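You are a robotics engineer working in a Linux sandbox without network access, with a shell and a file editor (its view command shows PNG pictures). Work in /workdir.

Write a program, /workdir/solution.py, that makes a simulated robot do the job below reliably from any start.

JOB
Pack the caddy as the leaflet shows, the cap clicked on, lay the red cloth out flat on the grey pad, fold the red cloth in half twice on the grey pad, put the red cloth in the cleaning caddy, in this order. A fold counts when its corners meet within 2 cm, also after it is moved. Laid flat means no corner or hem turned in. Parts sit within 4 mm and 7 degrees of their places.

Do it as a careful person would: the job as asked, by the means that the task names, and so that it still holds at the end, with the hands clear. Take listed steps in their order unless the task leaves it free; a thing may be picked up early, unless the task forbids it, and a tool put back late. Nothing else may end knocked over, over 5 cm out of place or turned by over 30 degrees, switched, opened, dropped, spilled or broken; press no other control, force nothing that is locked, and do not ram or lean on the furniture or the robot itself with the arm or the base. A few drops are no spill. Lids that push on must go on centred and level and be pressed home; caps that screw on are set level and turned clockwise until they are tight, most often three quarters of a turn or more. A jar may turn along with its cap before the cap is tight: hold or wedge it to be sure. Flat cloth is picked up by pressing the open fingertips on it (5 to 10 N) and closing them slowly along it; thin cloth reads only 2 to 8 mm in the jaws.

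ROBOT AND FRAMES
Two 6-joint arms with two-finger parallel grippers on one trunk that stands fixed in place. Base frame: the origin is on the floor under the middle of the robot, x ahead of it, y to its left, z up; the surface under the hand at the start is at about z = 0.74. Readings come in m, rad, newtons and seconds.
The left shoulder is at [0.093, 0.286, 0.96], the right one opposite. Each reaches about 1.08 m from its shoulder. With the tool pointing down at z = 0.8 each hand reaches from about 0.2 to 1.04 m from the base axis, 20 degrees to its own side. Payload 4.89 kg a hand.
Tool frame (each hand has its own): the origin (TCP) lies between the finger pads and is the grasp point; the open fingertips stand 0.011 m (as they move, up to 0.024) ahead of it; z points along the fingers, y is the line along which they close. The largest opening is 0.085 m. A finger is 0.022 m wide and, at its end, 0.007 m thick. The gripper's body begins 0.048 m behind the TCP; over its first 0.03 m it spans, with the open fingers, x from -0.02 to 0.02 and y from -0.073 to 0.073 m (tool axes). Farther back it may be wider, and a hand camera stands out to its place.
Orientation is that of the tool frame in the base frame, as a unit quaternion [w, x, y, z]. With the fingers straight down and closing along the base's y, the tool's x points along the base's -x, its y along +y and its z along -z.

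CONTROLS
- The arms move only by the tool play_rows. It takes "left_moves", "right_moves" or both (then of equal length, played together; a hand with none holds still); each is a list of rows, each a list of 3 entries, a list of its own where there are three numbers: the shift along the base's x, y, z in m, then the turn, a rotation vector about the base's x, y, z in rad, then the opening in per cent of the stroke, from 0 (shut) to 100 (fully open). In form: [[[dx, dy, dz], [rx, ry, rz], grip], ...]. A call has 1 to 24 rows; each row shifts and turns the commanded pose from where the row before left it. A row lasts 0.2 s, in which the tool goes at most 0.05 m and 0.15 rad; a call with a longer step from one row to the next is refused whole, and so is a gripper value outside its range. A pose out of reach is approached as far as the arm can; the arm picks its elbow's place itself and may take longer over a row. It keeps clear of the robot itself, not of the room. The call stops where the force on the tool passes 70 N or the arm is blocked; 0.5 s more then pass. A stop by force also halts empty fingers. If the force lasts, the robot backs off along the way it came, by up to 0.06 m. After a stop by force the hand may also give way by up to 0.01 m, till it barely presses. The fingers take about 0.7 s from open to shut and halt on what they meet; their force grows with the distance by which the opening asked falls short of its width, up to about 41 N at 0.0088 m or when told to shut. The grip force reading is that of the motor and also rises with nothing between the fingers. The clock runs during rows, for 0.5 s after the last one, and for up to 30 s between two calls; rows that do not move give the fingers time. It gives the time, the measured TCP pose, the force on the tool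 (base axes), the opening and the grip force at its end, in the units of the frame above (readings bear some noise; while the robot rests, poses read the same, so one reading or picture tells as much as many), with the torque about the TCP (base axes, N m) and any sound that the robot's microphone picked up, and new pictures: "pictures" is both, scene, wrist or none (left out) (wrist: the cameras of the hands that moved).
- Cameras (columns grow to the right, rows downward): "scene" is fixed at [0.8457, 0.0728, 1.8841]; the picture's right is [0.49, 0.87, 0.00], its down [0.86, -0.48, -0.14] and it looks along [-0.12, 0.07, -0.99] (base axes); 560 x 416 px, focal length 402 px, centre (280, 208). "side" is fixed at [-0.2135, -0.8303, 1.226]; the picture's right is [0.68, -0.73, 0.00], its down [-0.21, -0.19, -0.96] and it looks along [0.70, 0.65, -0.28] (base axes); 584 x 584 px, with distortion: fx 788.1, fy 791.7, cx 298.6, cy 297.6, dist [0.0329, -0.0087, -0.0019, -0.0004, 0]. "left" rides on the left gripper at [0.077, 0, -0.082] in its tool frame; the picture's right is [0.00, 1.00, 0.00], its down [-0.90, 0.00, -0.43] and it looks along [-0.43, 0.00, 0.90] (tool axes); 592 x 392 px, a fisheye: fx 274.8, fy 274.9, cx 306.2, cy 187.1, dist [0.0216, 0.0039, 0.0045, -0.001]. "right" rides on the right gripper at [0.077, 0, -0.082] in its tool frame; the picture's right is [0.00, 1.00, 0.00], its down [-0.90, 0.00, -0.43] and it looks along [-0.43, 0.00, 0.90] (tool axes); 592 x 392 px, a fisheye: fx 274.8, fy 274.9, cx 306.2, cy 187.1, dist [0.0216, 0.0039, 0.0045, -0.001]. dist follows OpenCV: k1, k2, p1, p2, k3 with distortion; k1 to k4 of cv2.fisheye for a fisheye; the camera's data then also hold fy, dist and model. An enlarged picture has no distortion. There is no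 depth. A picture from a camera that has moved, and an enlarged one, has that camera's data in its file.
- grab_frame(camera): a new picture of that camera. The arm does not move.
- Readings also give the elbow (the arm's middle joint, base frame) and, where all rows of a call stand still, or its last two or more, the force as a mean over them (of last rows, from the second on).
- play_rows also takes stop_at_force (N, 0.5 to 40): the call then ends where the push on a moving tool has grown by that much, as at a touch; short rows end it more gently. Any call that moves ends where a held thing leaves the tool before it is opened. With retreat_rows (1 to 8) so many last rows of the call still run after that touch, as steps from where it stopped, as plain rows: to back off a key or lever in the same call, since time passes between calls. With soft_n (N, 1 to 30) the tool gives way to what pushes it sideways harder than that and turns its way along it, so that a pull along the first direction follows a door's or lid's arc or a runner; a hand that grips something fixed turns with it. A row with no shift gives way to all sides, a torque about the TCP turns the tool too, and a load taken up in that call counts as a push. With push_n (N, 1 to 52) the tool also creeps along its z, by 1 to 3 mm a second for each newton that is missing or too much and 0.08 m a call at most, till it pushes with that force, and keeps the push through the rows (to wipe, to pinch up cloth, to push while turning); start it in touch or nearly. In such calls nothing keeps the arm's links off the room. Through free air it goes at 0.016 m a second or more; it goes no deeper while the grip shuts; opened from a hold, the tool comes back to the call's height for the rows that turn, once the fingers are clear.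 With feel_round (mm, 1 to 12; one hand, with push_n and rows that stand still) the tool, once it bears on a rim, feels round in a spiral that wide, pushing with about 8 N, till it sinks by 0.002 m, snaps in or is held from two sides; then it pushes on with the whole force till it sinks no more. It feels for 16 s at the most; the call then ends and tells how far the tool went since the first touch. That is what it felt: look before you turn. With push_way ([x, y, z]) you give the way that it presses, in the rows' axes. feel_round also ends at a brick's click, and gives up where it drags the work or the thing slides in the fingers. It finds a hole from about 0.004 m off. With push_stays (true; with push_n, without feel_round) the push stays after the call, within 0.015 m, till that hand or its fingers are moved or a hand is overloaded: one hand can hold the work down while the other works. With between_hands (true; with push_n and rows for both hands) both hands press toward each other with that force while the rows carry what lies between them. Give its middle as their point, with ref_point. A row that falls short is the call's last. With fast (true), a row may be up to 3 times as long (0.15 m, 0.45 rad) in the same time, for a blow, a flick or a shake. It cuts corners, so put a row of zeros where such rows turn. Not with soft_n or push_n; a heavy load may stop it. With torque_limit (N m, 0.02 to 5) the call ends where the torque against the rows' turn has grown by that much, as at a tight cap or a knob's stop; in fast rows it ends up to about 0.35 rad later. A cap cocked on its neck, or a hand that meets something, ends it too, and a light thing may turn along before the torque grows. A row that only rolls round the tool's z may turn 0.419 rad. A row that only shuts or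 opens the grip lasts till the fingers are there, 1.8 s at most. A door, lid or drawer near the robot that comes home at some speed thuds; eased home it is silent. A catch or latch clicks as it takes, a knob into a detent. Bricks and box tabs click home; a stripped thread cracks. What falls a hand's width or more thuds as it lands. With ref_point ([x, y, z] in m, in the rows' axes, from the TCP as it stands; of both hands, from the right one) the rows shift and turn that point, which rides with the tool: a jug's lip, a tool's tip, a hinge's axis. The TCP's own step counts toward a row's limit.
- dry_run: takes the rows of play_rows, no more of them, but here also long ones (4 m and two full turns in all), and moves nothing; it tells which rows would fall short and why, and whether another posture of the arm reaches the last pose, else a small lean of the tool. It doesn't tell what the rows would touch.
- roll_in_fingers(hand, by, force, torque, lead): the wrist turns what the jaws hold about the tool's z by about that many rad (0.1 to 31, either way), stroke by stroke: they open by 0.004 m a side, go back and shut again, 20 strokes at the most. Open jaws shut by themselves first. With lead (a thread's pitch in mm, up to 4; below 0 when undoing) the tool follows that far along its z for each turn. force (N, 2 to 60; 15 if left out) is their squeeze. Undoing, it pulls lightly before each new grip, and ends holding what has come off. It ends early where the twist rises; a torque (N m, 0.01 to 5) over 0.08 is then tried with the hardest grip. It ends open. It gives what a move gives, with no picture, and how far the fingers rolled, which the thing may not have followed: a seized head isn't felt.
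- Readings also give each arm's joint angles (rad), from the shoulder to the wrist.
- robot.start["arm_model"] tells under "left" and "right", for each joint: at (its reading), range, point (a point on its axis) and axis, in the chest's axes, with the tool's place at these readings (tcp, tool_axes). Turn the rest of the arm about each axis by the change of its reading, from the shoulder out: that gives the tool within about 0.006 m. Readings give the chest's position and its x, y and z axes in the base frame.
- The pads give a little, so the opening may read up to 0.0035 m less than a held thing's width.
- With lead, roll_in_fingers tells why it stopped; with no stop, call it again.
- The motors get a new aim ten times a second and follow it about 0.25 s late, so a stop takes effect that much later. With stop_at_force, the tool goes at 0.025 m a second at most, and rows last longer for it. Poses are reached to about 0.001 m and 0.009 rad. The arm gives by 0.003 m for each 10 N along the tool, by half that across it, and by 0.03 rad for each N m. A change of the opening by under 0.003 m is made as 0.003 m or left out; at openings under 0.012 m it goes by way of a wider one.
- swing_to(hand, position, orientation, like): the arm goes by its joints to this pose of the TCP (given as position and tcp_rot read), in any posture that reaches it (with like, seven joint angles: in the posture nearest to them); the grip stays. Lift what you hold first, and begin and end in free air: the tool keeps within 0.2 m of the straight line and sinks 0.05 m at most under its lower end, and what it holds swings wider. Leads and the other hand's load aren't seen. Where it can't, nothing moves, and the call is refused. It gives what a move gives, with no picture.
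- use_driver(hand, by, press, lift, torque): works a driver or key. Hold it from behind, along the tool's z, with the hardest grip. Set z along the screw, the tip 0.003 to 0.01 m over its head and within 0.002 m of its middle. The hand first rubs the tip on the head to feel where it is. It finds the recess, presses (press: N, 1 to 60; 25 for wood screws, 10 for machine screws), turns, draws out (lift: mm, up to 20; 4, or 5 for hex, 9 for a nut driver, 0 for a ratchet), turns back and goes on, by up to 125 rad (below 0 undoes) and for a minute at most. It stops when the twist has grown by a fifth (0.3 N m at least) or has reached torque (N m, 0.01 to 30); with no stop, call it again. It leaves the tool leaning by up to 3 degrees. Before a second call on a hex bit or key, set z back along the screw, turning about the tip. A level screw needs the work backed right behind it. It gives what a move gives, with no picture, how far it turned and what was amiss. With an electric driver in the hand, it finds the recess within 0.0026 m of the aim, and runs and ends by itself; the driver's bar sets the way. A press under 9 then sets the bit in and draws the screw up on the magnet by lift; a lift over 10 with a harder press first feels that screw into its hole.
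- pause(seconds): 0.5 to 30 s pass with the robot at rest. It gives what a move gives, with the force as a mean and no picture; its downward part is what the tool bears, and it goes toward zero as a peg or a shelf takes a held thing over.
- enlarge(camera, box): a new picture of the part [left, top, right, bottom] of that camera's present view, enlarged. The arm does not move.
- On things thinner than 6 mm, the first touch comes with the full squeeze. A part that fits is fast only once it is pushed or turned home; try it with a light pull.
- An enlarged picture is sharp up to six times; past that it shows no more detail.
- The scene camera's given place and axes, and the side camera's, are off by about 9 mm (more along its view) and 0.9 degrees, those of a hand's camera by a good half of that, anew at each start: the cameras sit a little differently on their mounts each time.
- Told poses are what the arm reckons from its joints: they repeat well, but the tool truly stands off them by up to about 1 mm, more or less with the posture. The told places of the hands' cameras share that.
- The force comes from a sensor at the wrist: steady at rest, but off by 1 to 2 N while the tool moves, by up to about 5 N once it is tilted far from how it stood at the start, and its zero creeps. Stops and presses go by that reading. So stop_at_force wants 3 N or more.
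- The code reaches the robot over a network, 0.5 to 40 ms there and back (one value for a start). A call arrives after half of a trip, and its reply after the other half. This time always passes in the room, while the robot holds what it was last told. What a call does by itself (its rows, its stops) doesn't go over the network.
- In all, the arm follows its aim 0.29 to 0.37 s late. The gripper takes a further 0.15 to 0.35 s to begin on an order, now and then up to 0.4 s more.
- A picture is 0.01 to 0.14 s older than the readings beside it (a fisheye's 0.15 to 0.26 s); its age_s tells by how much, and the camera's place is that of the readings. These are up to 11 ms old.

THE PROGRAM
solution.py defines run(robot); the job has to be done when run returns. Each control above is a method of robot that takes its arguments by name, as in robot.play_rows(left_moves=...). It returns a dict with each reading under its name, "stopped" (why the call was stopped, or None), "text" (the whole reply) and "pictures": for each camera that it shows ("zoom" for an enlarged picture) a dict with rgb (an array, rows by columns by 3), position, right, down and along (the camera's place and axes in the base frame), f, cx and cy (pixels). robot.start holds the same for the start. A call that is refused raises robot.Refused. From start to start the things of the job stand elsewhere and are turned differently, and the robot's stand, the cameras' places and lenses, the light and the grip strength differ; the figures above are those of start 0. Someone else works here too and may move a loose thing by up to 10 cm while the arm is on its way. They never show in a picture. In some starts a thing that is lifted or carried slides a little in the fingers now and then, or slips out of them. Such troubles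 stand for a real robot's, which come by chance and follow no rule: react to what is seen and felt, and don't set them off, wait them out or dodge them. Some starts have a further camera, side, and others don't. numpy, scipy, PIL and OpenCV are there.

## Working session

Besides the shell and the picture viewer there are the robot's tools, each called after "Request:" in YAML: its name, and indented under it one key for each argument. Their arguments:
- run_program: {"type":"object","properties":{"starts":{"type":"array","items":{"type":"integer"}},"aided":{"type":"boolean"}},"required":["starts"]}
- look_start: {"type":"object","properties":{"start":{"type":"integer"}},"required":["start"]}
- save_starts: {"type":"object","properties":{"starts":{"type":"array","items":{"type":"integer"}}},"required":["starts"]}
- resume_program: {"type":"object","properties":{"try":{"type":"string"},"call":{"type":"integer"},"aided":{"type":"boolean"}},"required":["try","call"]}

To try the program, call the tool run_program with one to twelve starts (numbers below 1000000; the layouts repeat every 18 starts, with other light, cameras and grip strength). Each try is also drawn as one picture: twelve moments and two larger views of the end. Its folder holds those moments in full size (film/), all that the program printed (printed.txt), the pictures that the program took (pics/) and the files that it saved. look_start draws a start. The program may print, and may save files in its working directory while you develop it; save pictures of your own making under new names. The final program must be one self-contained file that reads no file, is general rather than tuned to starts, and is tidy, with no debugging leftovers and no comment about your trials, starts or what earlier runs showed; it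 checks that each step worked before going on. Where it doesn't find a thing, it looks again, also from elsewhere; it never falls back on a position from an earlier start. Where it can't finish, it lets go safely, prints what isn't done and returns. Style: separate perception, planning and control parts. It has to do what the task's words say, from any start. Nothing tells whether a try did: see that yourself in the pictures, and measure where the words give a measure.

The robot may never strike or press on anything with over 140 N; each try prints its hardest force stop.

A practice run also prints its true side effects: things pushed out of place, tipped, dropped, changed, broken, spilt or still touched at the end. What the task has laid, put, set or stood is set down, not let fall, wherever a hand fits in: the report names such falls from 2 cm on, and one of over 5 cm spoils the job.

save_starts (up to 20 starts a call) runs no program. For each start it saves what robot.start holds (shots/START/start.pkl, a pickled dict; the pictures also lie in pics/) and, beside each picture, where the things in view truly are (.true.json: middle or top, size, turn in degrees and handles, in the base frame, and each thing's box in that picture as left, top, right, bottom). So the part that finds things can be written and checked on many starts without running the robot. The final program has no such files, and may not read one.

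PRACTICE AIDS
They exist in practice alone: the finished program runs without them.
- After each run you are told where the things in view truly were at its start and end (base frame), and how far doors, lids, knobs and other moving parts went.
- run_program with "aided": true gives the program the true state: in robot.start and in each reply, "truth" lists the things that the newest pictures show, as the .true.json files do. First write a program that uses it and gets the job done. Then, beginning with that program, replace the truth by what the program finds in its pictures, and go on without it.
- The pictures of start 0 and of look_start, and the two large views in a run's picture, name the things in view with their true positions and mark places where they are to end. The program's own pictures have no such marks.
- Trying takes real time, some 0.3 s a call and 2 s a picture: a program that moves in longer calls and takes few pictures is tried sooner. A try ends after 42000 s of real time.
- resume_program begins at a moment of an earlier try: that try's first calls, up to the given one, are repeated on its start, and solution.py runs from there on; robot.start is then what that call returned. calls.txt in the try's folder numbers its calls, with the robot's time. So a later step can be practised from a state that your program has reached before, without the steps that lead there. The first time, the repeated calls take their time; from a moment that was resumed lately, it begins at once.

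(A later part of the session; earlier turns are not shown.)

```bash
cd /workdir/dev; cat src/80_fold.py src/90_job.py
```

```text
# ======================================================================================
# Control: spreading, folding and stowing the cloth
# ======================================================================================

PINCH_FORCE = 7.0
# Least openings of the shut jaws with one layer of cloth pinched up between them, and with two.
ONE_LAYER, TWO_LAYERS = 0.0017, 0.0031


class Pincher:
    """Takes hold of cloth, carries it and lets it go."""

    def __init__(self, rig, room):
        self.rig, self.room = rig, room
        self.planner = ClothPlanner(rig.arms, room)

    def holding(self, hand):
        return self.rig.asked[hand] == 0.0 and 0.0012 < self.rig.gap(hand) < 0.03

    def follow(self, steps, gaps=None, **options):
        """Takes the hands through a list of holds; returns the last."""
        path = self.planner.path(steps, 0.0 if gaps is None else gaps)
        self.rig.move(path, None if gaps is None else dict.fromkeys(path, gaps), **options)
        return steps[-1]

    def carry(self, steps, **options):
        """The same with the cloth in the fingers."""
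        holds = self.follow(steps, **options)
        if not all(map(self.holding, holds)):
            raise Trouble("the cloth has slipped from the fingers")
        return holds

    def press(self, hand, force):
        """Lowers the hand from just over the cloth till it pushes on it."""
        rig = self.rig
        idle = rig.force(hand)[2]
        for _ in range(3):
            rig.grip({hand: rig.asked[hand]}, rows=6, push_n=force, push_way=[0, 0, -1])
            if rig.force(hand)[2] - idle > 0.65 * force:
                break
        log("  press", hand, balance(rig, hand))  #D

    def pinch(self, holds, least=ONE_LAYER):
        """Presses the open fingertips on the cloth, shuts them along it and lifts it a little."""
        rig, empty, lifted = self.rig, list(holds), {}
        for hand in sorted(holds, key=lambda h: -holds[h].p[0]):
            rig.travel(hand, holds[hand].opened().pose(PINCH_GAP).raised(PINCH_HOVER), PINCH_GAP)
        for gap in PINCH_GAP + np.array([0.0, 0.006, 0.012]):
            for hand in empty:
                pose = holds[hand].opened().pose(gap)
                if gap > PINCH_GAP:
                    rig.move({hand: pose.raised(PINCH_HOVER)}, {hand: gap}, step=0.01)
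                rig.move({hand: pose.raised(0.006)}, step=0.01, stop_at_force=5.0)
                self.press(hand, PINCH_FORCE)
            self.gather({hand: holds[hand] for hand in empty}, gap)
            lifted.update({h: holds[h].at(Hold.of(rig.pose(h)).p + 0.018 * UP) for h in empty})
            try:
                rig.move({h: lifted[h].pose() for h in empty}, step=0.005)
            except Stopped:
                rig.rest()
            pinched(rig, holds)  #D
            empty = [hand for hand in holds if rig.gap(hand) < least]
            if not empty:
                return lifted
        raise Trouble("the fingers did not catch the cloth")

    def gather(self, holds, gap):
        """Shuts the pressed fingers slowly, rubbing a little; they rise as they grow longer."""
        rig, parts = self.rig, np.minimum(np.arange(1, 14) / 10, 1.0)
        gaps = np.where(gap * (1 - parts) > 0.012, gap * (1 - parts), 0.0)
        rise = finger_reach(0.0) - finger_reach(gap) - 0.0008
        rig.play({h: [rig.pose(h).shifted(t * (hold.draw * hold.line + rise * UP)
                                          + 0.0006 * (i % 2) * heading(hold.yaw)) for i, t in enumerate(parts)]
                  for h, hold in holds.items()}, dict.fromkeys(holds, gaps))

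    def pinch_doubled(self, holds, lead):
        """One hand raises a ridge from the spine; the other takes that ridge by both of its layers."""
        rig, second, way = self.rig, other_hand(lead), inward(holds)[lead]
        nip = holds[second].shifted(P["tip"] * UP).pose()
        rig.travel(second, rig.arms[second].drawn_in(nip.shifted(0.05 * UP + 0.04 * way)), P["gap2"])
        self.pinch({lead: holds[lead]}, TWO_LAYERS)
        rig.move({lead: holds[lead].shifted(P["ridge"] * UP + 0.012 * way).pose()}, step=0.008)
        rig.move({second: [nip.raised(0.04), nip]}, step=0.01)
        tipshot(rig, [second], "open", 0, 0.14)  #D
        rig.grip({second: 0.0})
        pinched(rig, holds)  #D
        level = shifted(holds, P["ridge"] * UP)
        rig.move({hand: hold.pose() for hand, hold in level.items()}, step=0.008)
        pinched(rig, holds)  #D
        if min(map(rig.gap, holds)) < TWO_LAYERS - 0.0003:
            raise Trouble("the fingers did not catch both layers")
        return level

    def unpinch(self, holds):
        """Opens the fingers on the cloth as they were shut, which smooths the pinch out, and lifts them."""
        opened = {h: hold.opened() for h, hold in holds.items()}
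        self.follow([holds] + course(holds, opened, 7), PINCH_GAP * np.minimum(np.arange(2, 10) / 7, 1.0))
        self.withdraw(opened)

    def withdraw(self, holds):
        """Lifts the empty hands; the robot may take the end of their push for a loss, and stop."""
        gap = max(self.rig.asked[hand] for hand in holds)
        try:
            self.follow([shifted(holds, PINCH_HOVER * UP)], [gap])
        except Stopped:
            self.follow([shifted(holds, PINCH_HOVER * UP)], [gap])

    def free_hands(self):
        """Frees the hands after trouble; cloth that hangs from one of them is laid on the pad."""
        rig, pad = self.rig, self.room.pad
        holder = next((hand for hand in HANDS if self.holding(hand)
                       and rig.pose(hand).p[2] > pad.p[2] + 0.07), None)
        for hand in HANDS:
            if hand != holder and not rig.parked(hand):
                rig.grip({hand: max(rig.gap(hand), 0.03)})
                rig.move({hand: rig.arms[hand].drawn_in(rig.pose(hand).raised(0.05))})
                rig.park(hand)
        if holder:
            try:
                self.follow(self.planner.trailing({holder: Hold.of(rig.pose(holder))}))
            finally:
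                self.unpinch({holder: Hold.of(rig.pose(holder))})


class Folder(Pincher):
    """Lays the cloth flat, folds it and stows it, and looks at it after each step."""

    def __init__(self, rig, room, survey):
        super().__init__(rig, room)
        self.survey = survey

    def inspect(self):
        sheet = self.survey.cloth()
        self.planner = ClothPlanner(self.rig.arms, self.room)
        inspected(self, sheet)  #D
        return sheet

    def lay_flat(self):
        """Lifts the cloth and lays it down again till it lies flat on the pad; returns its Quad."""
        pad, shunned, best, stalls = self.room.pad, None, 0.0, 0
        for _ in range(16):
            sheet = self.inspect()
            quad = Quad(sheet) if sheet.share > 0.9 else None
            try:
                if quad and not quad.flaw([]):
                    if np.abs(pad.inverse().apply(quad.corners)[:, :2]).max() < Pad.SIDE / 2 - 0.002:
                        return quad
                    self.slide(quad, int(np.argmax(np.array(quad.outs) @ (pad.p - quad.middle))))
                    continue
                stalls = stalls + 1 if sheet.share < best + 0.03 else 0
                best = max(best, sheet.share)
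                grabs = opening_grabs(sheet, shunned)
                first = stalls % max(len(grabs), 1)
                grab = next(filter(self.open_out, grabs[first:] + grabs[:first]), None)
                if grab is None:
                    raise Trouble("the hands cannot reach the cloth")
                if len(grab.places) == 1:
                    shunned, best = pad.apply([-0.06, 0.27, 0.0]), 0.0
            except Trouble as trouble:
                log("TROUBLE", trouble)  #D
                self.free_hands()
        raise Trouble("the cloth does not lie flat")

    def open_out(self, grab):
        """Lifts the cloth by a grab and lays it down again; tells whether the hands could reach it."""
        alone = len(grab.places) == 1
        carry = self.planner.hauling(grab) if alone else self.planner.spreading(grab)
        if carry:
            planned(self, carry)  #D
            holds = self.pinch(carry.start)
            self.unpinch(self.carry(self.planner.trailing(holds)) if alone else self.spread(grab, carry, holds))
            if grab.drape:
                self.slide(Quad(self.inspect()), 0)
        return carry is not None

    def spread(self, grab, carry, holds):
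        """Draws the pinched cloth taut in the air and lays it over the pad; returns the holds."""
        rig, planner = self.rig, self.planner
        span = min(np.linalg.norm(holds["left"].p - holds["right"].p) - 0.002, 0.26)
        holds = self.carry(course(holds, carry.aloft(spanned(carry.end, span)), 20, 0.5))
        if not 0.22 < span < 0.25:
            rig.rest()
            apart = course(holds, spanned(holds, 0.42), int((0.42 - span) / 0.005))
            self.carry([holds] + list(itertools.takewhile(planner.allows, apart)), stop_at_force=3.0)
            span = np.linalg.norm(Hold.of(rig.pose("left")).p - Hold.of(rig.pose("right")).p) - 0.003
        hung(rig, span)  #D
        end = shifted(spanned(carry.end, span), max(span / 2 - 0.15, 0.0) * self.room.pad.R[:, 1])
        high, low = carry.aloft(end), shifted(end, 0.014 * UP - 0.035 * carry.way)
        touching = carry.aloft(end, 0.27 + min(grab.unseen / 3, 0.05))
        return self.carry(course(high, touching, 3) + course(touching, low, 18, 1.1) + course(low, end, 3))

    def slide(self, quad, edge):
        """Draws the cloth by this edge to the pad's middle, under the shut fingertips."""
        rig, steps = self.rig, self.planner.sliding(quad, edge)
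        for hand, pose in self.planner.poses(shifted(steps[0], PINCH_HOVER * UP)).items():
            rig.travel(hand, pose, 0.0)
        self.follow(course(shifted(steps[0], PINCH_HOVER * UP), shifted(steps[0], 0.005 * UP), 3))
        for hand in HANDS:
            self.press(hand, 4.0)
        depth = {h: (Hold.of(rig.pose(h)).p[2] - steps[0][h].p[2]) * UP for h in HANDS}
        steps = [{h: hold.shifted(depth[h]) for h, hold in holds.items()} for holds in steps]
        self.withdraw(self.follow(steps + steps[-1:]))

    def fold(self, quad, spines):
        """Folds the cloth in half once more; returns its Quad, and the edges that are then folds."""
        spine = spines[0] if spines else None
        carry = self.planner.folding(quad, spine)
        if carry is None:
            raise Trouble("the hands cannot reach the cloth's middle line")
        planned(self, carry)  #D
        if spines:
            holds = self.pinch_doubled(carry.start, max(HANDS, key=lambda h: carry.start[h].p @ quad.outs[spine]))
        else:
            holds = self.pinch(carry.start)
        steps = self.planner.doubling(carry, holds)
        if spines: self.carry(steps[:8]); shot(self.rig, "up", self.room.pad.p + 0.08 * UP); steps = steps[8:]  #D
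        holds = self.carry(steps)
        corners_now(self.rig, "down")  #D
        self.rig.grip(dict.fromkeys(holds, 0.022))
        past = shifted(holds, 0.045 * carry.way - 0.003 * UP)
        self.withdraw(self.follow(course(holds, past, 6), [0.022] * 6))
        spines = spines + [round(bearing(carry.way) / (math.pi / 2)) % 4]
        quad = Quad(self.inspect())
        log("FOLD", len(spines), quad.flaw(spines), corner_spread(self.rig)); checkpoint(self.rig, "fold%d" % len(spines))  #D
        if len(spines) == 2 and quad.sheet.share < 0.3: return quad, spines  #D
        if quad.flaw(spines):
            raise Trouble("the fold is not neat: " + quad.flaw(spines))
        return quad, spines

    def stow(self, quad, spines):
        """Lays the folded cloth in the caddy's tray."""
        carry = self.planner.stowing(quad, spines[1], spines[0])
        if carry is None:
            raise Trouble("the hand cannot take the folded cloth to the tray")
        planned(self, carry)  #D
        holds = self.carry(self.planner.ferrying(carry, self.pinch(carry.start, TWO_LAYERS)))
        shot(self.rig, "ferry", self.rig.pose("right").p - 0.08 * UP)  #D
        hanging = Box(Pose(holds["right"].p - 0.08 * UP), (0.2, 0.2, 0.18), is_round=True)
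        carry.end = shifted(carry.end, self.survey.track_caddy(hanging))
        self.planner = ClothPlanner(self.rig.arms, self.room)
        holds = self.carry(self.planner.bedding(carry, holds))
        corners_now(self.rig, "down")  #D
        self.unpinch(holds)
        shot(self.rig, "stowed", self.room.caddy.apply(Caddy.TRAY_MIDDLE))  #D
        sheet = self.inspect()
        log("STOWED", corner_spread(self.rig))  #D
        if np.abs(self.room.caddy.inverse().apply(sheet.outline) - Caddy.TRAY_MIDDLE)[:, :2].max() > 0.12:
            raise Trouble("the cloth does not lie inside the tray")
# ======================================================================================
# The job
# ======================================================================================

class Job:
    """Takes the steps in their order, and keeps the list of what is still to do."""

    CLOTH_STEPS = ["lay the cloth flat", "fold it once", "fold it again", "put it in the caddy"]

    def __init__(self, robot):
        room = Room()
        self.rig = Rig(robot, room)
        self.survey = Survey(self.rig, room)
        self.packer = Packer(self.rig, room, self.survey)
        self.folder = Folder(self.rig, room, self.survey)
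        self.to_do = ["pack the " + part.name for part in PARTS] + self.CLOTH_STEPS

    def work(self):
        self.survey.begin()
        checkpoint(self.rig, "begin")  #D
        for part in PARTS:
            self.survey.overview()
            self.packer.pack(part)
            self.to_do.pop(0)
            checkpoint(self.rig, part.name.split()[-1])  #D
        for _ in range(4):
            self.to_do = list(self.CLOTH_STEPS)
            try:
                return self.see_to_cloth()
            except Trouble as trouble:
                print("Starting afresh with the cloth, as %s." % trouble)
                log("TROUBLE afresh", trouble)  #D
                self.folder.free_hands()
        raise Trouble("the cloth does not come out right")

    def see_to_cloth(self):
        quad, spines = self.folder.lay_flat(), []
        checkpoint(self.rig, "flat")  #D
        for _ in range(2):
            self.to_do.pop(0)
            quad, spines = self.folder.fold(quad, spines)
        self.to_do.pop(0)
        self.folder.stow(quad, spines)
        self.to_do.pop(0)

    def let_go(self):
        """Sets down what the hands hold and takes them clear, as far as that can be done."""
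        worker = self.packer if len(self.to_do) > len(self.CLOTH_STEPS) else self.folder
        for step in (worker.free_hands, self.rig.park):
            try:
                step()
            except Trouble as trouble:
                print("While letting go: %s." % trouble)


def run(robot):
    debug_start(robot)  #D
    job = Job(robot)
    try:
        job.work()
    except Trouble as trouble:
        log("GIVING UP", trouble)  #D
        print("Giving up, as %s." % trouble)
        job.let_go()
    except Exception: log(traceback.format_exc())  #D
    print("Not done: %s." % ", ".join(job.to_do) if job.to_do else "The job is done.")
```

```bash
cd /workdir/dev; cat src/60_holds.py; cat dbg.py
```

```text
# ======================================================================================
# Planning: pinches of the cloth, and the ways along which it is carried
# ======================================================================================

SIDES = {"left": 1.0, "right": -1.0}
PINCH_GAP, PINCH_HOVER = 0.042, 0.04
P = dict(deep=0.035, tip=0.008, gap2=0.06, ridge=0.07, stow=4)  #D


class Hold:
    """Where a hand's shut fingertips are, the hand's yaw, and its tilt as a rotation vector.

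    draw is how far the hand goes along its closing line while the jaws shut on the cloth.
    """

    def __init__(self, point, yaw, tilt=(0.0, 0.0, 0.0), draw=0.0):
        self.p, self.yaw, self.tilt, self.draw = np.array(point, float), yaw, np.array(tilt, float), draw

    @classmethod
    def of(cls, pose):
        axis = np.cross(-UP, pose.R[:, 2])
        tilt = unit(axis) * math.atan2(np.linalg.norm(axis), -pose.R[2, 2])
        hold = cls(pose.p, bearing(-(turn(-tilt) @ pose.R)[:, 0]), tilt)
        return hold.shifted(pose.p - hold.pose().p)

    @property
    def line(self):
        return heading(self.yaw + math.pi / 2)

    def at(self, point):
        return Hold(point, self.yaw, self.tilt, self.draw)

    def shifted(self, shift):
        return self.at(self.p + shift)

    def tilted(self, tilt):
        return Hold(self.p, self.yaw, self.tilt + tilt, self.draw)

    def opened(self):
        return self.shifted(-self.draw * self.line)

    def toward(self, other, part):
        return Hold(self.p + part * (other.p - self.p), self.yaw + part * (other.yaw - self.yaw),
                    self.tilt + part * (other.tilt - self.tilt), other.draw)

    def pose(self, gap=0.0):
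        """The tool's pose, with the lowest edge of its fingertips at the hold's height."""
        R = turn(self.tilt) @ tool_axes(self.yaw)
        dip = 0.009 * abs(R[2, 0]) + (gap / 2 + 0.003) * abs(R[2, 1])
        return Pose(self.p - finger_reach(gap) * R[:, 2] + dip * UP, R)


def shifted(holds, shift):
    return {hand: hold.shifted(shift) for hand, hold in holds.items()}


def middle_of(holds):
    return np.mean([hold.p for hold in holds.values()], axis=0)


def inward(holds):
    """For each hand the level direction toward the other; none for a hand that works alone."""
    return {hand: unit(at_height(middle_of(holds) - hold.p, 0.0)) for hand, hold in holds.items()}


def spanned(holds, span):
    """Two holds, this far apart about their middle."""
    return {h: holds[h].at(middle_of(holds) - span / 2 * way) for h, way in inward(holds).items()}


def course(start, end, count, rise=1.0):
    """Holds from start to end, two hands as if joined by a rod; a rise over 1 changes height late."""
    first, last = middle_of(start), middle_of(end)

    def hold(hand, t):
        a, b = (start[hand].p - first)[:2], (end[hand].p - last)[:2]
        arm = (1 - t) * np.linalg.norm(a) + t * np.linalg.norm(b)
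        point = first + t * (last - first) + arm * heading(bearing(a) + t * wrap(bearing(b) - bearing(a)))
        return start[hand].toward(end[hand], t).at(at_height(point, start[hand].toward(end[hand], t ** rise).p[2]))

    return [{hand: hold(hand, t) for hand in start} for t in np.arange(1, count + 1) / count]


class Pinch:
    """Where the open fingers are set, the heading along which they close, and the price of a lean."""

    def __init__(self, point, line, cost=0.0, upright=3.0, tilt=(0.0, 0.0, 0.0)):
        self.p, self.line, self.cost, self.upright, self.tilt = point, line, cost, upright, tilt


class Grab:
    """One or two places by which to lift the cloth, each with the pinches that would do there.

    The cloth lies toward body from them; unseen is how much of the held hem may lie beyond them unseen.
    A pinch leaves a pleat, which falls open if it is let go over the table's edge: that is to drape.
    """

    def __init__(self, places, body=None, unseen=0.0, drape=False):
        self.places, self.body, self.unseen, self.drape = places, body, unseen, drape


def hem_grab(sheet, hem):
    """Holds near the ends of a hem, best with the fingers closing across it."""
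    places = []
    for along, end in ((0.03, 1.0), (hem.length - 0.03, -1.0)):
        point, out = hem.at(along)
        places.append([Pinch(point - inset * out, bearing(out) + end * skew, cost)
                       for inset, skew, cost in ((0.029, 0.0, 0.0), (0.029, math.pi / 4, 3.0),
                                                 (0.032, -math.pi / 4, 4.0), (0.016, math.pi / 2, 5.0))])
    return Grab(places, np.cross(UP, unit(places[1][0].p - places[0][0].p)),
                max(CLOTH_SIDE - hem.length, 0.0), hem.length > 0.22 and sheet.share > 0.5)


def tip_grab(sheet, tips):
    """Holds just inside tips of the outline, with both fingers on the cloth; None if there is no room."""
    middle, places = sheet.outline.mean(0), []
    for tip in tips:
        inside = unit(np.mean([p for p in sheet.outline if np.linalg.norm(p - tip) < 0.06], axis=0) - tip)
        pinches = [Pinch(tip + inset * inside, bearing(inside) + skew, 40 * inset)
                   for inset in (0.03, 0.04, 0.055) for skew in np.array([0, 2, 1, -1]) * math.pi / 4]
        places.append([pinch for pinch in pinches if sheet.depth(
            pinch.p + np.outer([0.025, 0.0, -0.025], heading(pinch.line))).min() > 0.002][:5])
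    body = np.cross(UP, unit(tips[-1] - tips[0]))
    return Grab(places, body * math.copysign(1.0, body @ (middle - tips[0]))) if all(places) else None


def opening_grabs(sheet, shunned):
    """Ways to lift the cloth so that it opens: by a hem, else by two far ends, else by one corner."""
    grabs = [hem_grab(sheet, hem) for hem in sheet.hems() if hem.merit > 0.085 and hem.length > 0.16]
    if sheet.share < 0.7 and np.linalg.norm(np.subtract(*sheet.ends())) > 0.33:
        grabs.append(tip_grab(sheet, sheet.ends()))
    return list(filter(None, grabs + [tip_grab(sheet, [tip]) for tip in sheet.tips(shunned)]))


class Carry:
    """A plan for the cloth: the holds at which it is pinched and let go, and the way it is laid."""

    def __init__(self, cost, start, end, way):
        self.cost, self.start, self.end, self.way = cost, start, end, way

    def hanging(self, holds, back, height):
        """Upright holds this far short of the given ones, and this much higher."""
        return {h: hold.shifted(height * UP - back * self.way).tilted(-hold.tilt) for h, hold in holds.items()}

    def aloft(self, holds, height=0.335):
        """The holds from which the whole hanging cloth is laid."""
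        return self.hanging(holds, 0.31, height)


class ClothPlanner:
    """Finds postures in which the hands hold the cloth, clear of the room and of each other."""

    def __init__(self, arms, room):
        self.arms, self.room = arms, room
        self.boxes = Boxes(room.boxes(cloth=False))

    def options(self, hand, hold, level, upright):
        """(cost, hold, balls) for each lean that the hand can take; level keeps both fingertips down."""
        arm, options = self.arms[hand], []
        axes = [(0.0, hold.line)] + ([] if level else [(1.5, heading(hold.yaw))])
        for (cost, axis), lean in itertools.product(axes, np.arange(-0.72, 0.73, 0.09)):
            leaning = hold.tilted(lean * axis)
            shut, wide = leaning.pose(), leaning.opened().pose(PINCH_GAP)
            if arm.reaches(shut, 0.012) and arm.reaches(wide.raised(PINCH_HOVER), 0.008):
                free = self.boxes.gap(arm.balls(wide, PINCH_GAP))
                if free > 0.004:
                    options.append((cost + upright * lean ** 2 + 40 * max(0.015 - free, 0.0), leaning,
                                    arm.balls(shut, 0.02)))
        return sorted(options, key=lambda option: option[0])

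    @staticmethod
    def together(options):
        """The cheapest of the hands' options that leave room for each other: its cost and holds."""
        for choice in sorted(itertools.product(*options.values()), key=lambda c: sum(o[0] for o in c)):
            if len(choice) == 1 or ball_gap(choice[0][2], choice[1][2]) > 0.012:
                return sum(o[0] for o in choice), {h: o[1] for h, o in zip(options, choice)}
        return np.inf, None

    def carries(self, pinches, motion, way, cost=0.0):
        """The cheapest ways to pinch the cloth and to let it go after a motion, which is a Pose."""
        swing, choices = bearing(motion.R[:, 0]), {}
        steady = (inward({hand: options[0] for hand, options in pinches.items()}) if len(pinches) > 1
                  else dict.fromkeys(pinches, -way @ motion.R))
        for hand in pinches:
            arm, choices[hand] = self.arms[hand], []
            for pinch, side in itertools.product(pinches[hand], (1, -1)):
                start = Hold(pinch.p, pinch.line + side * math.pi / 2, pinch.tilt)
                start.draw = PINCH_GAP / 2 * start.line @ steady[hand]
                start.p += start.draw * start.line
                end = Hold(motion.apply(start.p), start.yaw + swing, draw=start.draw)
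                roll = arm.roll(start.pose()) - swing + wrap(arm.outward(end.p) - arm.outward(start.p))
                if abs(roll) < arm.roll_limit - 0.3:
                    first, last = (self.options(hand, hold, hold is start, pinch.upright) for hold in (start, end))
                    if first and last:
                        choices[hand].append((pinch.cost + first[0][0] + last[0][0], pinch.cost, first, last))
        carries = []
        for choice in sorted(itertools.product(*choices.values()), key=lambda c: sum(o[0] for o in c)):
            if len(carries) > 2 and sum(o[0] for o in choice) > min(c.cost for c in carries) - cost:
                break
            a, start = self.together({h: o[2] for h, o in zip(choices, choice)})
            b, end = self.together({h: o[3] for h, o in zip(choices, choice)}) if start else (a, None)
            if end:
                carries.append(Carry(cost + a + b + sum(o[1] for o in choice), start, end, way))
        return carries

    def feasible(self, carries, steps):
        """The cheapest carry for which the hands can follow the holds that steps(carry) gives."""
        return next((carry for carry in sorted(carries, key=lambda c: c.cost)[:12]
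                     if all(map(self.allows, steps(carry)))), None)

    def allows(self, holds):
        try:
            return bool(self.poses(holds))
        except Trouble:
            return False

    def spreading(self, grab):
        """How to lift the cloth by a grab and lay it toward the robot, with the same face up if possible."""
        pad, points = self.room.pad, np.array([place[0].p for place in grab.places])
        short = self.room.brink + 0.035 if grab.drape else 0.13 + min(grab.unseen / 4, 0.025)
        goal, way = pad.apply([-short, 0.005 + min(grab.unseen / 2, 0.055), 0.002]), -pad.R[:, 0]
        for body in (grab.body, -grab.body):
            swing = wrap(bearing(-way) - bearing(body))
            if abs(swing) < 2.0:
                R = turn(UP * swing)
                order = 1 if (R @ (points[0] - points[1])) @ pad.R[:, 1] > 0 else -1
                carry = self.feasible(
                    self.carries(dict(zip(HANDS, grab.places[::order])), Pose(goal - R @ points.mean(0), R), way),
                    lambda c: course(c.start, c.aloft(c.end), 10, 0.5) + course(c.aloft(c.end), c.end, 6))
                if carry:
                    carry.flip = body is not grab.body  #D
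                    return carry
        return None

    def sliding(self, quad, edge):
        """The holds by which the shut fingertips draw the cloth, by this edge, to the pad's middle."""
        out, sheet = quad.outs[edge], quad.sheet
        now = Pose(at_height(quad.midpoint(edge), self.room.pad.p[2]), turn(UP * bearing(out)))
        breadth = now.inverse().apply(sheet.outline)[:, 1]
        goal = self.room.pad @ Pose(np.zeros(3), turn(UP * edge * math.pi / 2))
        motion = goal @ Pose([CLOTH_SIDE / 2, -(breadth.min() + breadth.max()) / 2, 0.0]) @ now.inverse()
        points = []
        for side in (1, -1):
            line = now.apply([[-0.022 - run, side * (quad.lengths[edge] / 2 - 0.035 - run / 2), 0.0]
                              for run in np.arange(0.0, 0.1, 0.005)])
            points.append(line[np.argmax(sheet.depth(line) > 0.016)])
        points.sort(key=lambda point: -point[1] - 0.3 * point[0])
        for order, yaw in itertools.product((1, -1), (0.0, 0.6, -0.6, 1.5)):
            start = {h: Hold(point, SIDES[h] * yaw) for h, point in zip(HANDS, points[::order])}
            end = {h: Hold(motion.apply(hold.p), hold.yaw + bearing(motion.R[:, 0])) for h, hold in start.items()}
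            steps = [start] + course(start, end, 14)
            if all(map(self.allows, steps)):
                return steps
        raise Trouble("the hands have no room to slide the cloth")

    def hauling(self, grab):
        """How one hand lifts the cloth by a grab and trails it over the pad."""
        carries, pinches = [], grab.places[0]
        for hand, cost in (("left", 0.0), ("right", 1.0)):
            carries += self.carries({hand: pinches}, Pose(np.zeros(3)), np.zeros(3), cost)
        return self.feasible(carries, lambda c: self.trailing(c.start))

    def trailing(self, holds):
        """The holds by which one hand takes the cloth aloft and lays it across the pad."""
        pad, (hand, hold), arms = self.room.pad, next(iter(holds.items())), self.arms
        last = pad.apply([-0.06, 0.27 if hand == "left" else 0.2, 0.006])
        first = pad.apply([0.05, -0.08, 0.42])
        high, end = ({hand: Hold(point, hold.yaw + arms[hand].outward(point) - arms[hand].outward(hold.p))}
                     for point in (first, last))
        up = {hand: hold.shifted(0.2 * UP).tilted(-hold.tilt)}
        return course(holds, up, 7) + course(up, high, 12, 0.6) + course(high, high, 2) + course(high, end, 22)

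    def folding(self, quad, spine):
        """How to lift the cloth by its middle line, across an earlier fold's spine, and lay it doubled."""
        pad, carries = self.room.pad, []
        for edge in range(4) if spine is None else ((spine + 1) % 4, (spine + 3) % 4):
            sides = [(edge - 1) % 4, (edge + 1) % 4]
            insets = [0.017 if spine is None else 0.012 if side == spine else P["deep"] for side in sides]
            ends = np.array([quad.midpoint(side) for side in sides])
            across, middle = unit(ends[1] - ends[0]), ends.mean(0)
            ends += np.outer([insets[0], -insets[1]], across)
            way, out = pad.R @ heading(edge * math.pi / 2), np.cross(across, UP)
            R = turn(UP * wrap(bearing(way) - bearing(out)))
            motion = Pose(pad.apply([0.0, 0.01, 0.006]) + 0.062 * way - R @ middle, R)
            pinches = [[Pinch(end, bearing(out), upright=15.0 if side == spine else 3.0)]
                       for end, side in zip(ends, sides)]
            for order in (1, -1):
                carries += self.carries(dict(zip(HANDS, pinches[::order])), motion, way, (5.5, 0.0, 5.0, 0.0)[edge])
        return self.feasible(carries, lambda c: self.doubling(c, c.start))

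    @staticmethod
    def doubling(carry, holds):
        """The holds by which the pinched middle line rises, goes back and is laid forward."""
        up, back = shifted(carry.start, 0.165 * UP), shifted(carry.end, 0.16 * UP - 0.2 * carry.way)
        low = shifted(back, -0.022 * UP)
        end = {h: hold.tilted(0.5 * np.cross(UP, carry.way)) for h, hold in carry.end.items()}
        return course(holds, up, 8) + course(up, back, 8) + course(back, low, 3) + course(low, end, 17, 1.3)

    def stowing(self, quad, spine, first):
        """How to lift the folded cloth by the edge that is its spine and lay it in the tray."""
        caddy, out, carries = self.room.caddy, quad.outs[spine], []
        kind = P["stow"]
        point = quad.midpoint(spine) - {1: 0.03, 2: 0.0, 3: 0.014, 4: 0.012, 5: 0.014}[kind] * out
        ways, ahead, hang = [caddy.R[:, 1], -caddy.R[:, 1]], {1: 0.044, 2: 0.075, 3: 0.06, 4: 0.062, 5: 0.06}[kind], 0.135
        if kind == 2:
            out = unit(out + quad.outs[first])
            point, hang = quad.middle + 0.075 * out, 0.18
            ways = [caddy.R @ heading(a * math.pi / 4) for a in (1, 3, 5, 7)]
        if kind == 5:
            point = point + 0.03 * quad.outs[first]
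        for way in ways:
            R = turn(UP * (bearing(way) - bearing(out)))
            goal = caddy.apply(Caddy.TRAY_MIDDLE + 0.007 * UP) + R @ at_height(point - quad.middle, 0.0) - 0.012 * (kind == 4) * way
            line = bearing(out) + (0.0 if kind in (1, 4) else math.pi / 2)
            carries += self.carries({"right": [Pinch(point, line, tilt=0.08 * (kind == 4) * np.cross(UP, out))]}, Pose(goal - R @ point, R), way,
                                    abs(bearing(R[:, 0])))
        for carry in carries:
            carry.hang = hang
            if kind == 4:
                carry.end = {h: hold.tilted(0.25 * np.cross(UP, carry.way)) for h, hold in carry.end.items()}
                carry.hang = 0.12
        return self.feasible(carries, lambda c: self.ferrying(c, c.start) + self.bedding(c, self.ferrying(c, c.start)[-1]))

    @staticmethod
    def ferrying(carry, holds):
        """The holds by which the folded cloth rises and goes over to the tray."""
        up, over = shifted(holds, (carry.hang + 0.03) * UP), carry.hanging(carry.end, min(carry.hang - 0.01, 0.15), carry.hang + 0.05)
        return course(holds, up, 9) + course(up, over, 15)

    @staticmethod
    def bedding(carry, holds):
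        """The holds by which the folded cloth, which hangs over the tray, is laid in it."""
        over = carry.hanging(carry.end, min(carry.hang - 0.01, 0.15), carry.hang + 0.05)
        down = shifted(over, -0.06 * UP)
        return course(holds, over, 3) + course(over, down, 5) + course(down, carry.end, 14, 1.3)

    def poses(self, holds, gap=0.0):
        """Poses for these holds, leaning as little more as reach and room demand."""
        for apart in np.arange(0.0, 0.7, 0.06):
            poses = {}
            for (hand, hold), way in zip(holds.items(), inward(holds).values()):
                arm = self.arms[hand]
                outward = np.cross(heading(arm.outward(hold.p)), UP)
                leaning = (hold.tilted(apart * np.cross(UP, -way) + lean * outward).pose(gap)
                           for lean in np.arange(0.0, 1.2, 0.03))
                poses[hand] = next((pose for pose in leaning if arm.reaches(pose, 0.005)), None)
                if poses[hand] is None:
                    raise Trouble("the %s hand does not reach where the cloth has to go" % hand)
            balls = [self.arms[h].balls(pose, gap) for h, pose in poses.items()]
            if min(map(self.boxes.gap, balls)) < 0.002:
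                break
            if len(balls) == 1 or ball_gap(*balls) > 0.008:
                return poses
        raise Trouble("the hands have no room to carry the cloth")

    def path(self, steps, gaps=0.0):
        """For each hand, the poses for a list of holds."""
        poses = [self.poses(holds, gap) for holds, gap in zip(steps, np.broadcast_to(gaps, len(steps)))]
        return {hand: [step[hand] for step in poses] for hand in poses[0]}
import pickle, time, traceback
np.set_printoptions(precision=4, suppress=True, linewidth=170)
T0 = time.time(); TRUE = {}; NPIC = [0]; LASTPIC = [0]
def log(*a):
    with open('log.txt', 'a') as f: print(*a, file=f)
def keep(name, obj): pickle.dump(obj, open(name + '.pkl', 'wb'))
def note(reply):
    for t in reply.get('truth', []) or []:
        TRUE[t['name'], 'centre' in t] = t
def truth(name, centre=True): return TRUE.get((name, centre))
def pictured(rig, cam, reply):
    note(reply); NPIC[0] += 1; LASTPIC[0] = next(iter(reply["pictures"].values()))
LIMIT = [700]
def played(rig, paths, count, options):
    r = rig.reading
    if r['time_s'] > LIMIT[0]: raise RuntimeError('time limit')
    extra = [l[:170] for l in r['text'].split('\n') if l.strip() and not l.startswith(('left_', 'right_', 'chest', 'time_s', 'left joints', 'right joints', 'stopped', 'truth'))]
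    log('    t%.1f' % r['time_s'], count, {k: v for k, v in options.items() if k != 'push_way'} or '', *['%s %s gap %.1f gf %.0f F %s' % (h[0], rig.pose(h).p, 1000 * rig.gap(h), r[h + '_grip_force'], rig.force(h).round(1)) for h in paths], 'STOP ' + r['stopped'][:130] if r['stopped'] else '', extra or '')
def off(rig, part, pose):
    t = truth(part.name)
    if not t: return ''
    return 'err %s tilt %.1f/%s' % (((pose.p - t['centre']) * 1000).round(1), math.degrees(math.acos(min(1, abs(pose.R[2, 2])))), t.get('tilt'))
def caddy_off(rig, pose):
    t = truth('cleaning caddy')
    if not t: return ''
    return 'err %s yaw %.1f/%s' % (((pose.raised(0.021).p - t['centre']) * 1000).round(1), math.degrees(bearing(pose.R[:, 0])), t.get('yaw'))
def told(s):
    r = s.room
    log('overview caddy', caddy_off(s.rig, r.caddy), 'heap', r.heap and (r.heap.pose.p, r.heap.half), *['\n    %s %s' % (p.name, off(s.rig, p, q)) for p, q in r.loose.items()])
def where(rig, hand, part, tag):
    ld = rig.loads[hand]
    log('  at', tag, 'seat off', ((rig.pose(hand) @ ld[1]).p - rig.room.seat(part).p) * 1000 if ld else (rig.pose(hand).p - rig.room.seat(part).p) * 1000, 'T', rig.reading[hand + '_ft_torque'])
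def checkpoint(rig, name):
    r = rig.room
    keep('cp_' + name, dict(cams={n: (c.correction.p, c.correction.R, c.gains) for n, c in rig.cameras.items()}, pad=(r.pad.p, r.pad.R), outline=r.outline, **({'caddy': (r.caddy.p, r.caddy.R)} if r.caddy else {}), packed=[p.name for p in r.packed], t=rig.reading['time_s']))
    log('CHECKPOINT', name, 't', rig.reading['time_s'], 'pics', NPIC[0], 'real', round(time.time() - T0))
def resumed(robot, cp):
    """rig for a resumed run; cp is a checkpoint pickle"""
    d = pickle.load(open(cp, 'rb'))
    robot.start['pictures'] = {}
    for n in HANDS + ('scene',):
        r = robot.grab_frame(camera=n); note(r); robot.start['pictures'][n] = r['pictures'][n]
    room = Room(); rig = Rig(robot, room); survey = Survey(rig, room)
    for n, (p, R, g) in d['cams'].items():
        rig.cameras[n].correction = Pose(p, R); rig.cameras[n].gains = g
    room.pad = Pose(*d['pad']); room.packed = {p for p in PARTS if p.name in d['packed']}
    scene = View(rig.cameras['scene'], robot.start['pictures']['scene'], np.vstack([rig.balls(h) for h in HANDS]))
    room.outline = d.get('outline', None)
    if room.outline is None: room.outline = spot_table(scene, room.table)
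    room.leaflet = spot_leaflet(scene, room.pad); room.caddy = Pose(*d['caddy']) if 'caddy' in d else Caddy.spot(scene, room.table)
    for h in HANDS:
        if rig.gap(h) < 0.008: rig.asked[h] = 0.0
    return room, rig, survey
NSHEET = [0]
def true_corners(rig):
    t = truth('red cloth')
    return (np.array(t['own_corners']), t['lies_open']) if t and 'own_corners' in t else (np.zeros((0, 3)), 0)
def sheet_seen(rig, S, tag=''):
    tc, opened = true_corners(rig); NSHEET[0] += 1
    im = np.clip(S.rgb * 200 / np.percentile(S.rgb[S.mask > 0], 95), 0, 255).astype(np.uint8).copy()
    cv2.polylines(im, [S.plan.cell(S.outline).round().astype(np.int32)], True, (255, 255, 0), 1)
    im = np.ascontiguousarray(im.transpose(1, 0, 2)[::-1, ::-1]); H, W = im.shape[:2]
    def px(p): c = S.plan.cell(p); return (int(W - 1 - c[1]), int(H - 1 - c[0]))
    for e, col in zip(S.hems(), [(0, 255, 0), (255, 160, 0), (60, 60, 255)]): cv2.polylines(im, [np.array([px(p) for p in e.line], np.int32)], False, col, 2)
    keep('sheet%02d' % NSHEET[0], dict(rgb=S.rgb.astype(np.float16), seen=S.seen, origin=S.plan.origin, z=S.plan.z, true=tc))
    for p in tc: cv2.circle(im, px(p), 4, (0, 255, 255), 2)
    cv2.putText(im, '%s %.0f%% true %.0f t%.0f' % (tag, 100 * S.share, 100 * opened if opened <= 1.5 else opened, rig.reading['time_s']), (5, 22), 0, 0.7, (255, 255, 0), 2)
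    cv2.imwrite('sheet%02d.png' % NSHEET[0], im[..., ::-1])
    log('SHEET', NSHEET[0], tag, 'area %.3f' % S.share, 'true', opened, (1000 * tc).round().astype(int).tolist(), 'hems', ['%.0f/%.0f' % (1000 * e.length, 1000 * e.merit) for e in S.hems()], 't%.0f' % rig.reading['time_s'], 'real', round(time.time() - T0))
def side_shot(rig, p, size=0.5):
    try:
        r = rig.robot.grab_frame(camera='side') if 'side' not in SIDE else None
        if r: SIDE['side'] = r['pictures']['side']
        q = SIDE['side']; L = Lens(q); e = told_pose(q); u = L.pixels(e.inverse().apply(p)); h = L.f[0] * size / 2 / np.linalg.norm(p - e.p)
        u = np.clip(u, h, L.size - h); r = rig.robot.enlarge(camera='side', box=[int(v) for v in (*(u - h), *(u + h))]); note(r); return r
    except Exception as ex:
        r = rig.robot.grab_frame(camera='scene'); note(r); return r
SIDE = {}
def tips_vs_corners(rig, hands):
    tc, _ = true_corners(rig); out = []
    for h in hands:
        tip = rig.pose(h) @ Pose([0, 0, 0.024])
        if len(tc):
            k = np.linalg.norm(tc - tip.p, axis=1).argmin(); out.append('%s gap %.1f gf %.0f corner%d in tool %s' % (h[0], 1000 * rig.gap(h), rig.squeeze(h), k, (1000 * tip.inverse().apply(tc[k])).round(0)))
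        else: out.append('%s gap %.1f gf %.0f' % (h[0], 1000 * rig.gap(h), rig.squeeze(h)))
    return out
def pinched(rig, holds):
    log('  PINCHED', ['%s gap %.1f gf %.0f' % (h[0], 1000 * rig.gap(h), rig.squeeze(h)) for h in holds])
def planned(f, c):
    log('  PLAN cost %.1f way %s' % (c.cost, c.way.round(1)), 'FLIP' * getattr(c, 'flip', 0), *['%s %s yaw %.2f lean %.2f draw %.0f -> %s swing %.2f lean %.2f' % (h[0], x.p.round(3), x.yaw, np.linalg.norm(x.tilt), 1000 * x.draw, c.end[h].p.round(3), c.end[h].yaw - x.yaw, np.linalg.norm(c.end[h].tilt)) for h, x in c.start.items()])
    fn = 'sheet%02d.png' % f.shown if hasattr(f, 'shown') else None
    if fn:
        im = cv2.imread(fn); H, W = im.shape[:2]
        def px(p): q = f.sheet.plan.cell(p); return (int(W - 1 - q[1]), int(H - 1 - q[0]))
        for x in c.start.values():
            o = x.opened().p
            for s in (1, -1): cv2.line(im, px(o + s * 0.024 * x.line + 0.011 * heading(x.yaw)), px(o + s * 0.024 * x.line - 0.011 * heading(x.yaw)), (255, 0, 255), 5)
        cv2.imwrite(fn, im)
def hung(rig, span):
    m = (rig.pose('left').p + rig.pose('right').p) / 2; m = m if m[0] > 0.5 else rig.room.pad.p
    r = side_shot(rig, at_height(m, (m[2] + 0.74) / 2), 0.55 if m[2] > 1 else 0.4); NSHEET[0] += 1
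    cv2.imwrite('sheet%02d.png' % NSHEET[0], next(iter(r['pictures'].values()))['rgb'][..., ::-1])
    log('  HUNG span %.3f' % span, *tips_vs_corners(rig, HANDS), [rig.force(h).round(1) for h in HANDS])
NTIP = [0]; TIPS = [True]
def tipshot(rig, hands, tag, dz=0.0, size=0.09):
    if not TIPS[0]: return
    for h in hands:
        p = rig.pose(h).apply([0, 0, 0.022]) + dz * UP
        rig.zoom(h, p, size); NTIP[0] += 1
        cv2.imwrite('tip%02d_%03d_%s_%s.png' % (NSHEET[0], NTIP[0], h[0], tag), LASTPIC[0]['rgb'][..., ::-1])
def corners_now(rig, tag):
    rig.rest(); note(rig.robot.grab_frame(camera='scene')); tc, o = true_corners(rig)
    log('  CORNERS', tag, 't%.0f' % rig.reading['time_s'], o, (tc * 1000).round().astype(int).tolist()); return tc
def quad_seen(f, tag):
    sheet = f.inspect(); q = Quad(sheet); sheet_seen(f.rig, sheet, tag); f.sheet = sheet; f.shown = NSHEET[0]
    log('  QUAD', (q.corners[:, :2] * 1000).round().astype(int).tolist(), 'len', (q.lengths * 1000).round(), 'blunt', (q.blunt * 1000).round(), 'dents', (q.dents * 1000).round(), 'bulge %.0f' % (1000 * q.bulge))
    return q
def balance(rig, h):
    q = rig.pose(h); F = rig.force(h); T = np.array(rig.reading[h + '_ft_torque'])
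    return 'F %.1f off %.0f z %.4f' % (F[2], 1000 * (T @ q.R[:, 0]) / -max(F[2], 1), q.apply([0, 0, finger_reach(rig.gap(h))])[2])
def corner_spread(rig):
    tc, o = true_corners(rig); d = cdist(tc, tc)
    return 'pairs 01 %.0f 12 %.0f 23 %.0f 30 %.0f 02 %.0f 13 %.0f' % tuple(1000 * d[a, b] for a, b in ((0, 1), (1, 2), (2, 3), (3, 0), (0, 2), (1, 3)))
def shot(rig, tag, p=None, size=0.3):
    rig.rest(); r = side_shot(rig, rig.room.pad.p + 0.03 * UP if p is None else p, size); NTIP[0] += 1
    cv2.imwrite('tip%02d_%03d_side_%s.png' % (NSHEET[0], NTIP[0], tag), next(iter(r['pictures'].values()))['rgb'][..., ::-1])
    tc, o = true_corners(rig); log('  SHOT', tag, o, (tc * 1000).round().astype(int).tolist(), truth('red cloth').get('top_z'), ['%s gap %.1f gf %.0f' % (h[0], 1000 * rig.gap(h), rig.squeeze(h)) for h in HANDS])
def inspected(f, sheet):
    sheet_seen(f.rig, sheet); f.sheet = sheet; f.shown = NSHEET[0]
    try:
        q = Quad(sheet)
        log('  QUAD', (q.corners[:, :2] * 1000).round().astype(int).tolist(), 'len', (q.lengths * 1000).round(), 'blunt', (q.blunt * 1000).round(), 'dents', (q.dents * 1000).round(), 'bulge %.0f' % (1000 * q.bulge))
    except Exception as e: log('  QUAD failed', e)
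def debug_start(robot):
    import os, re
    note(robot.start); cwd = os.getcwd(); m = re.search(r'start(\d+)', cwd)
    key = np.round(robot.start['pictures']['scene']['position'], 4).tolist()
    n = min(KEYS, key=lambda k: np.linalg.norm(np.array(KEYS[k]) - key)) if KEYS else -1
    P.update(VARIANTS.get(n, {})); LIMIT[0] = TIME_LIMIT
    log('START', n, cwd, key, P)
KEYS, VARIANTS, TIME_LIMIT = {}, {}, 1300
```

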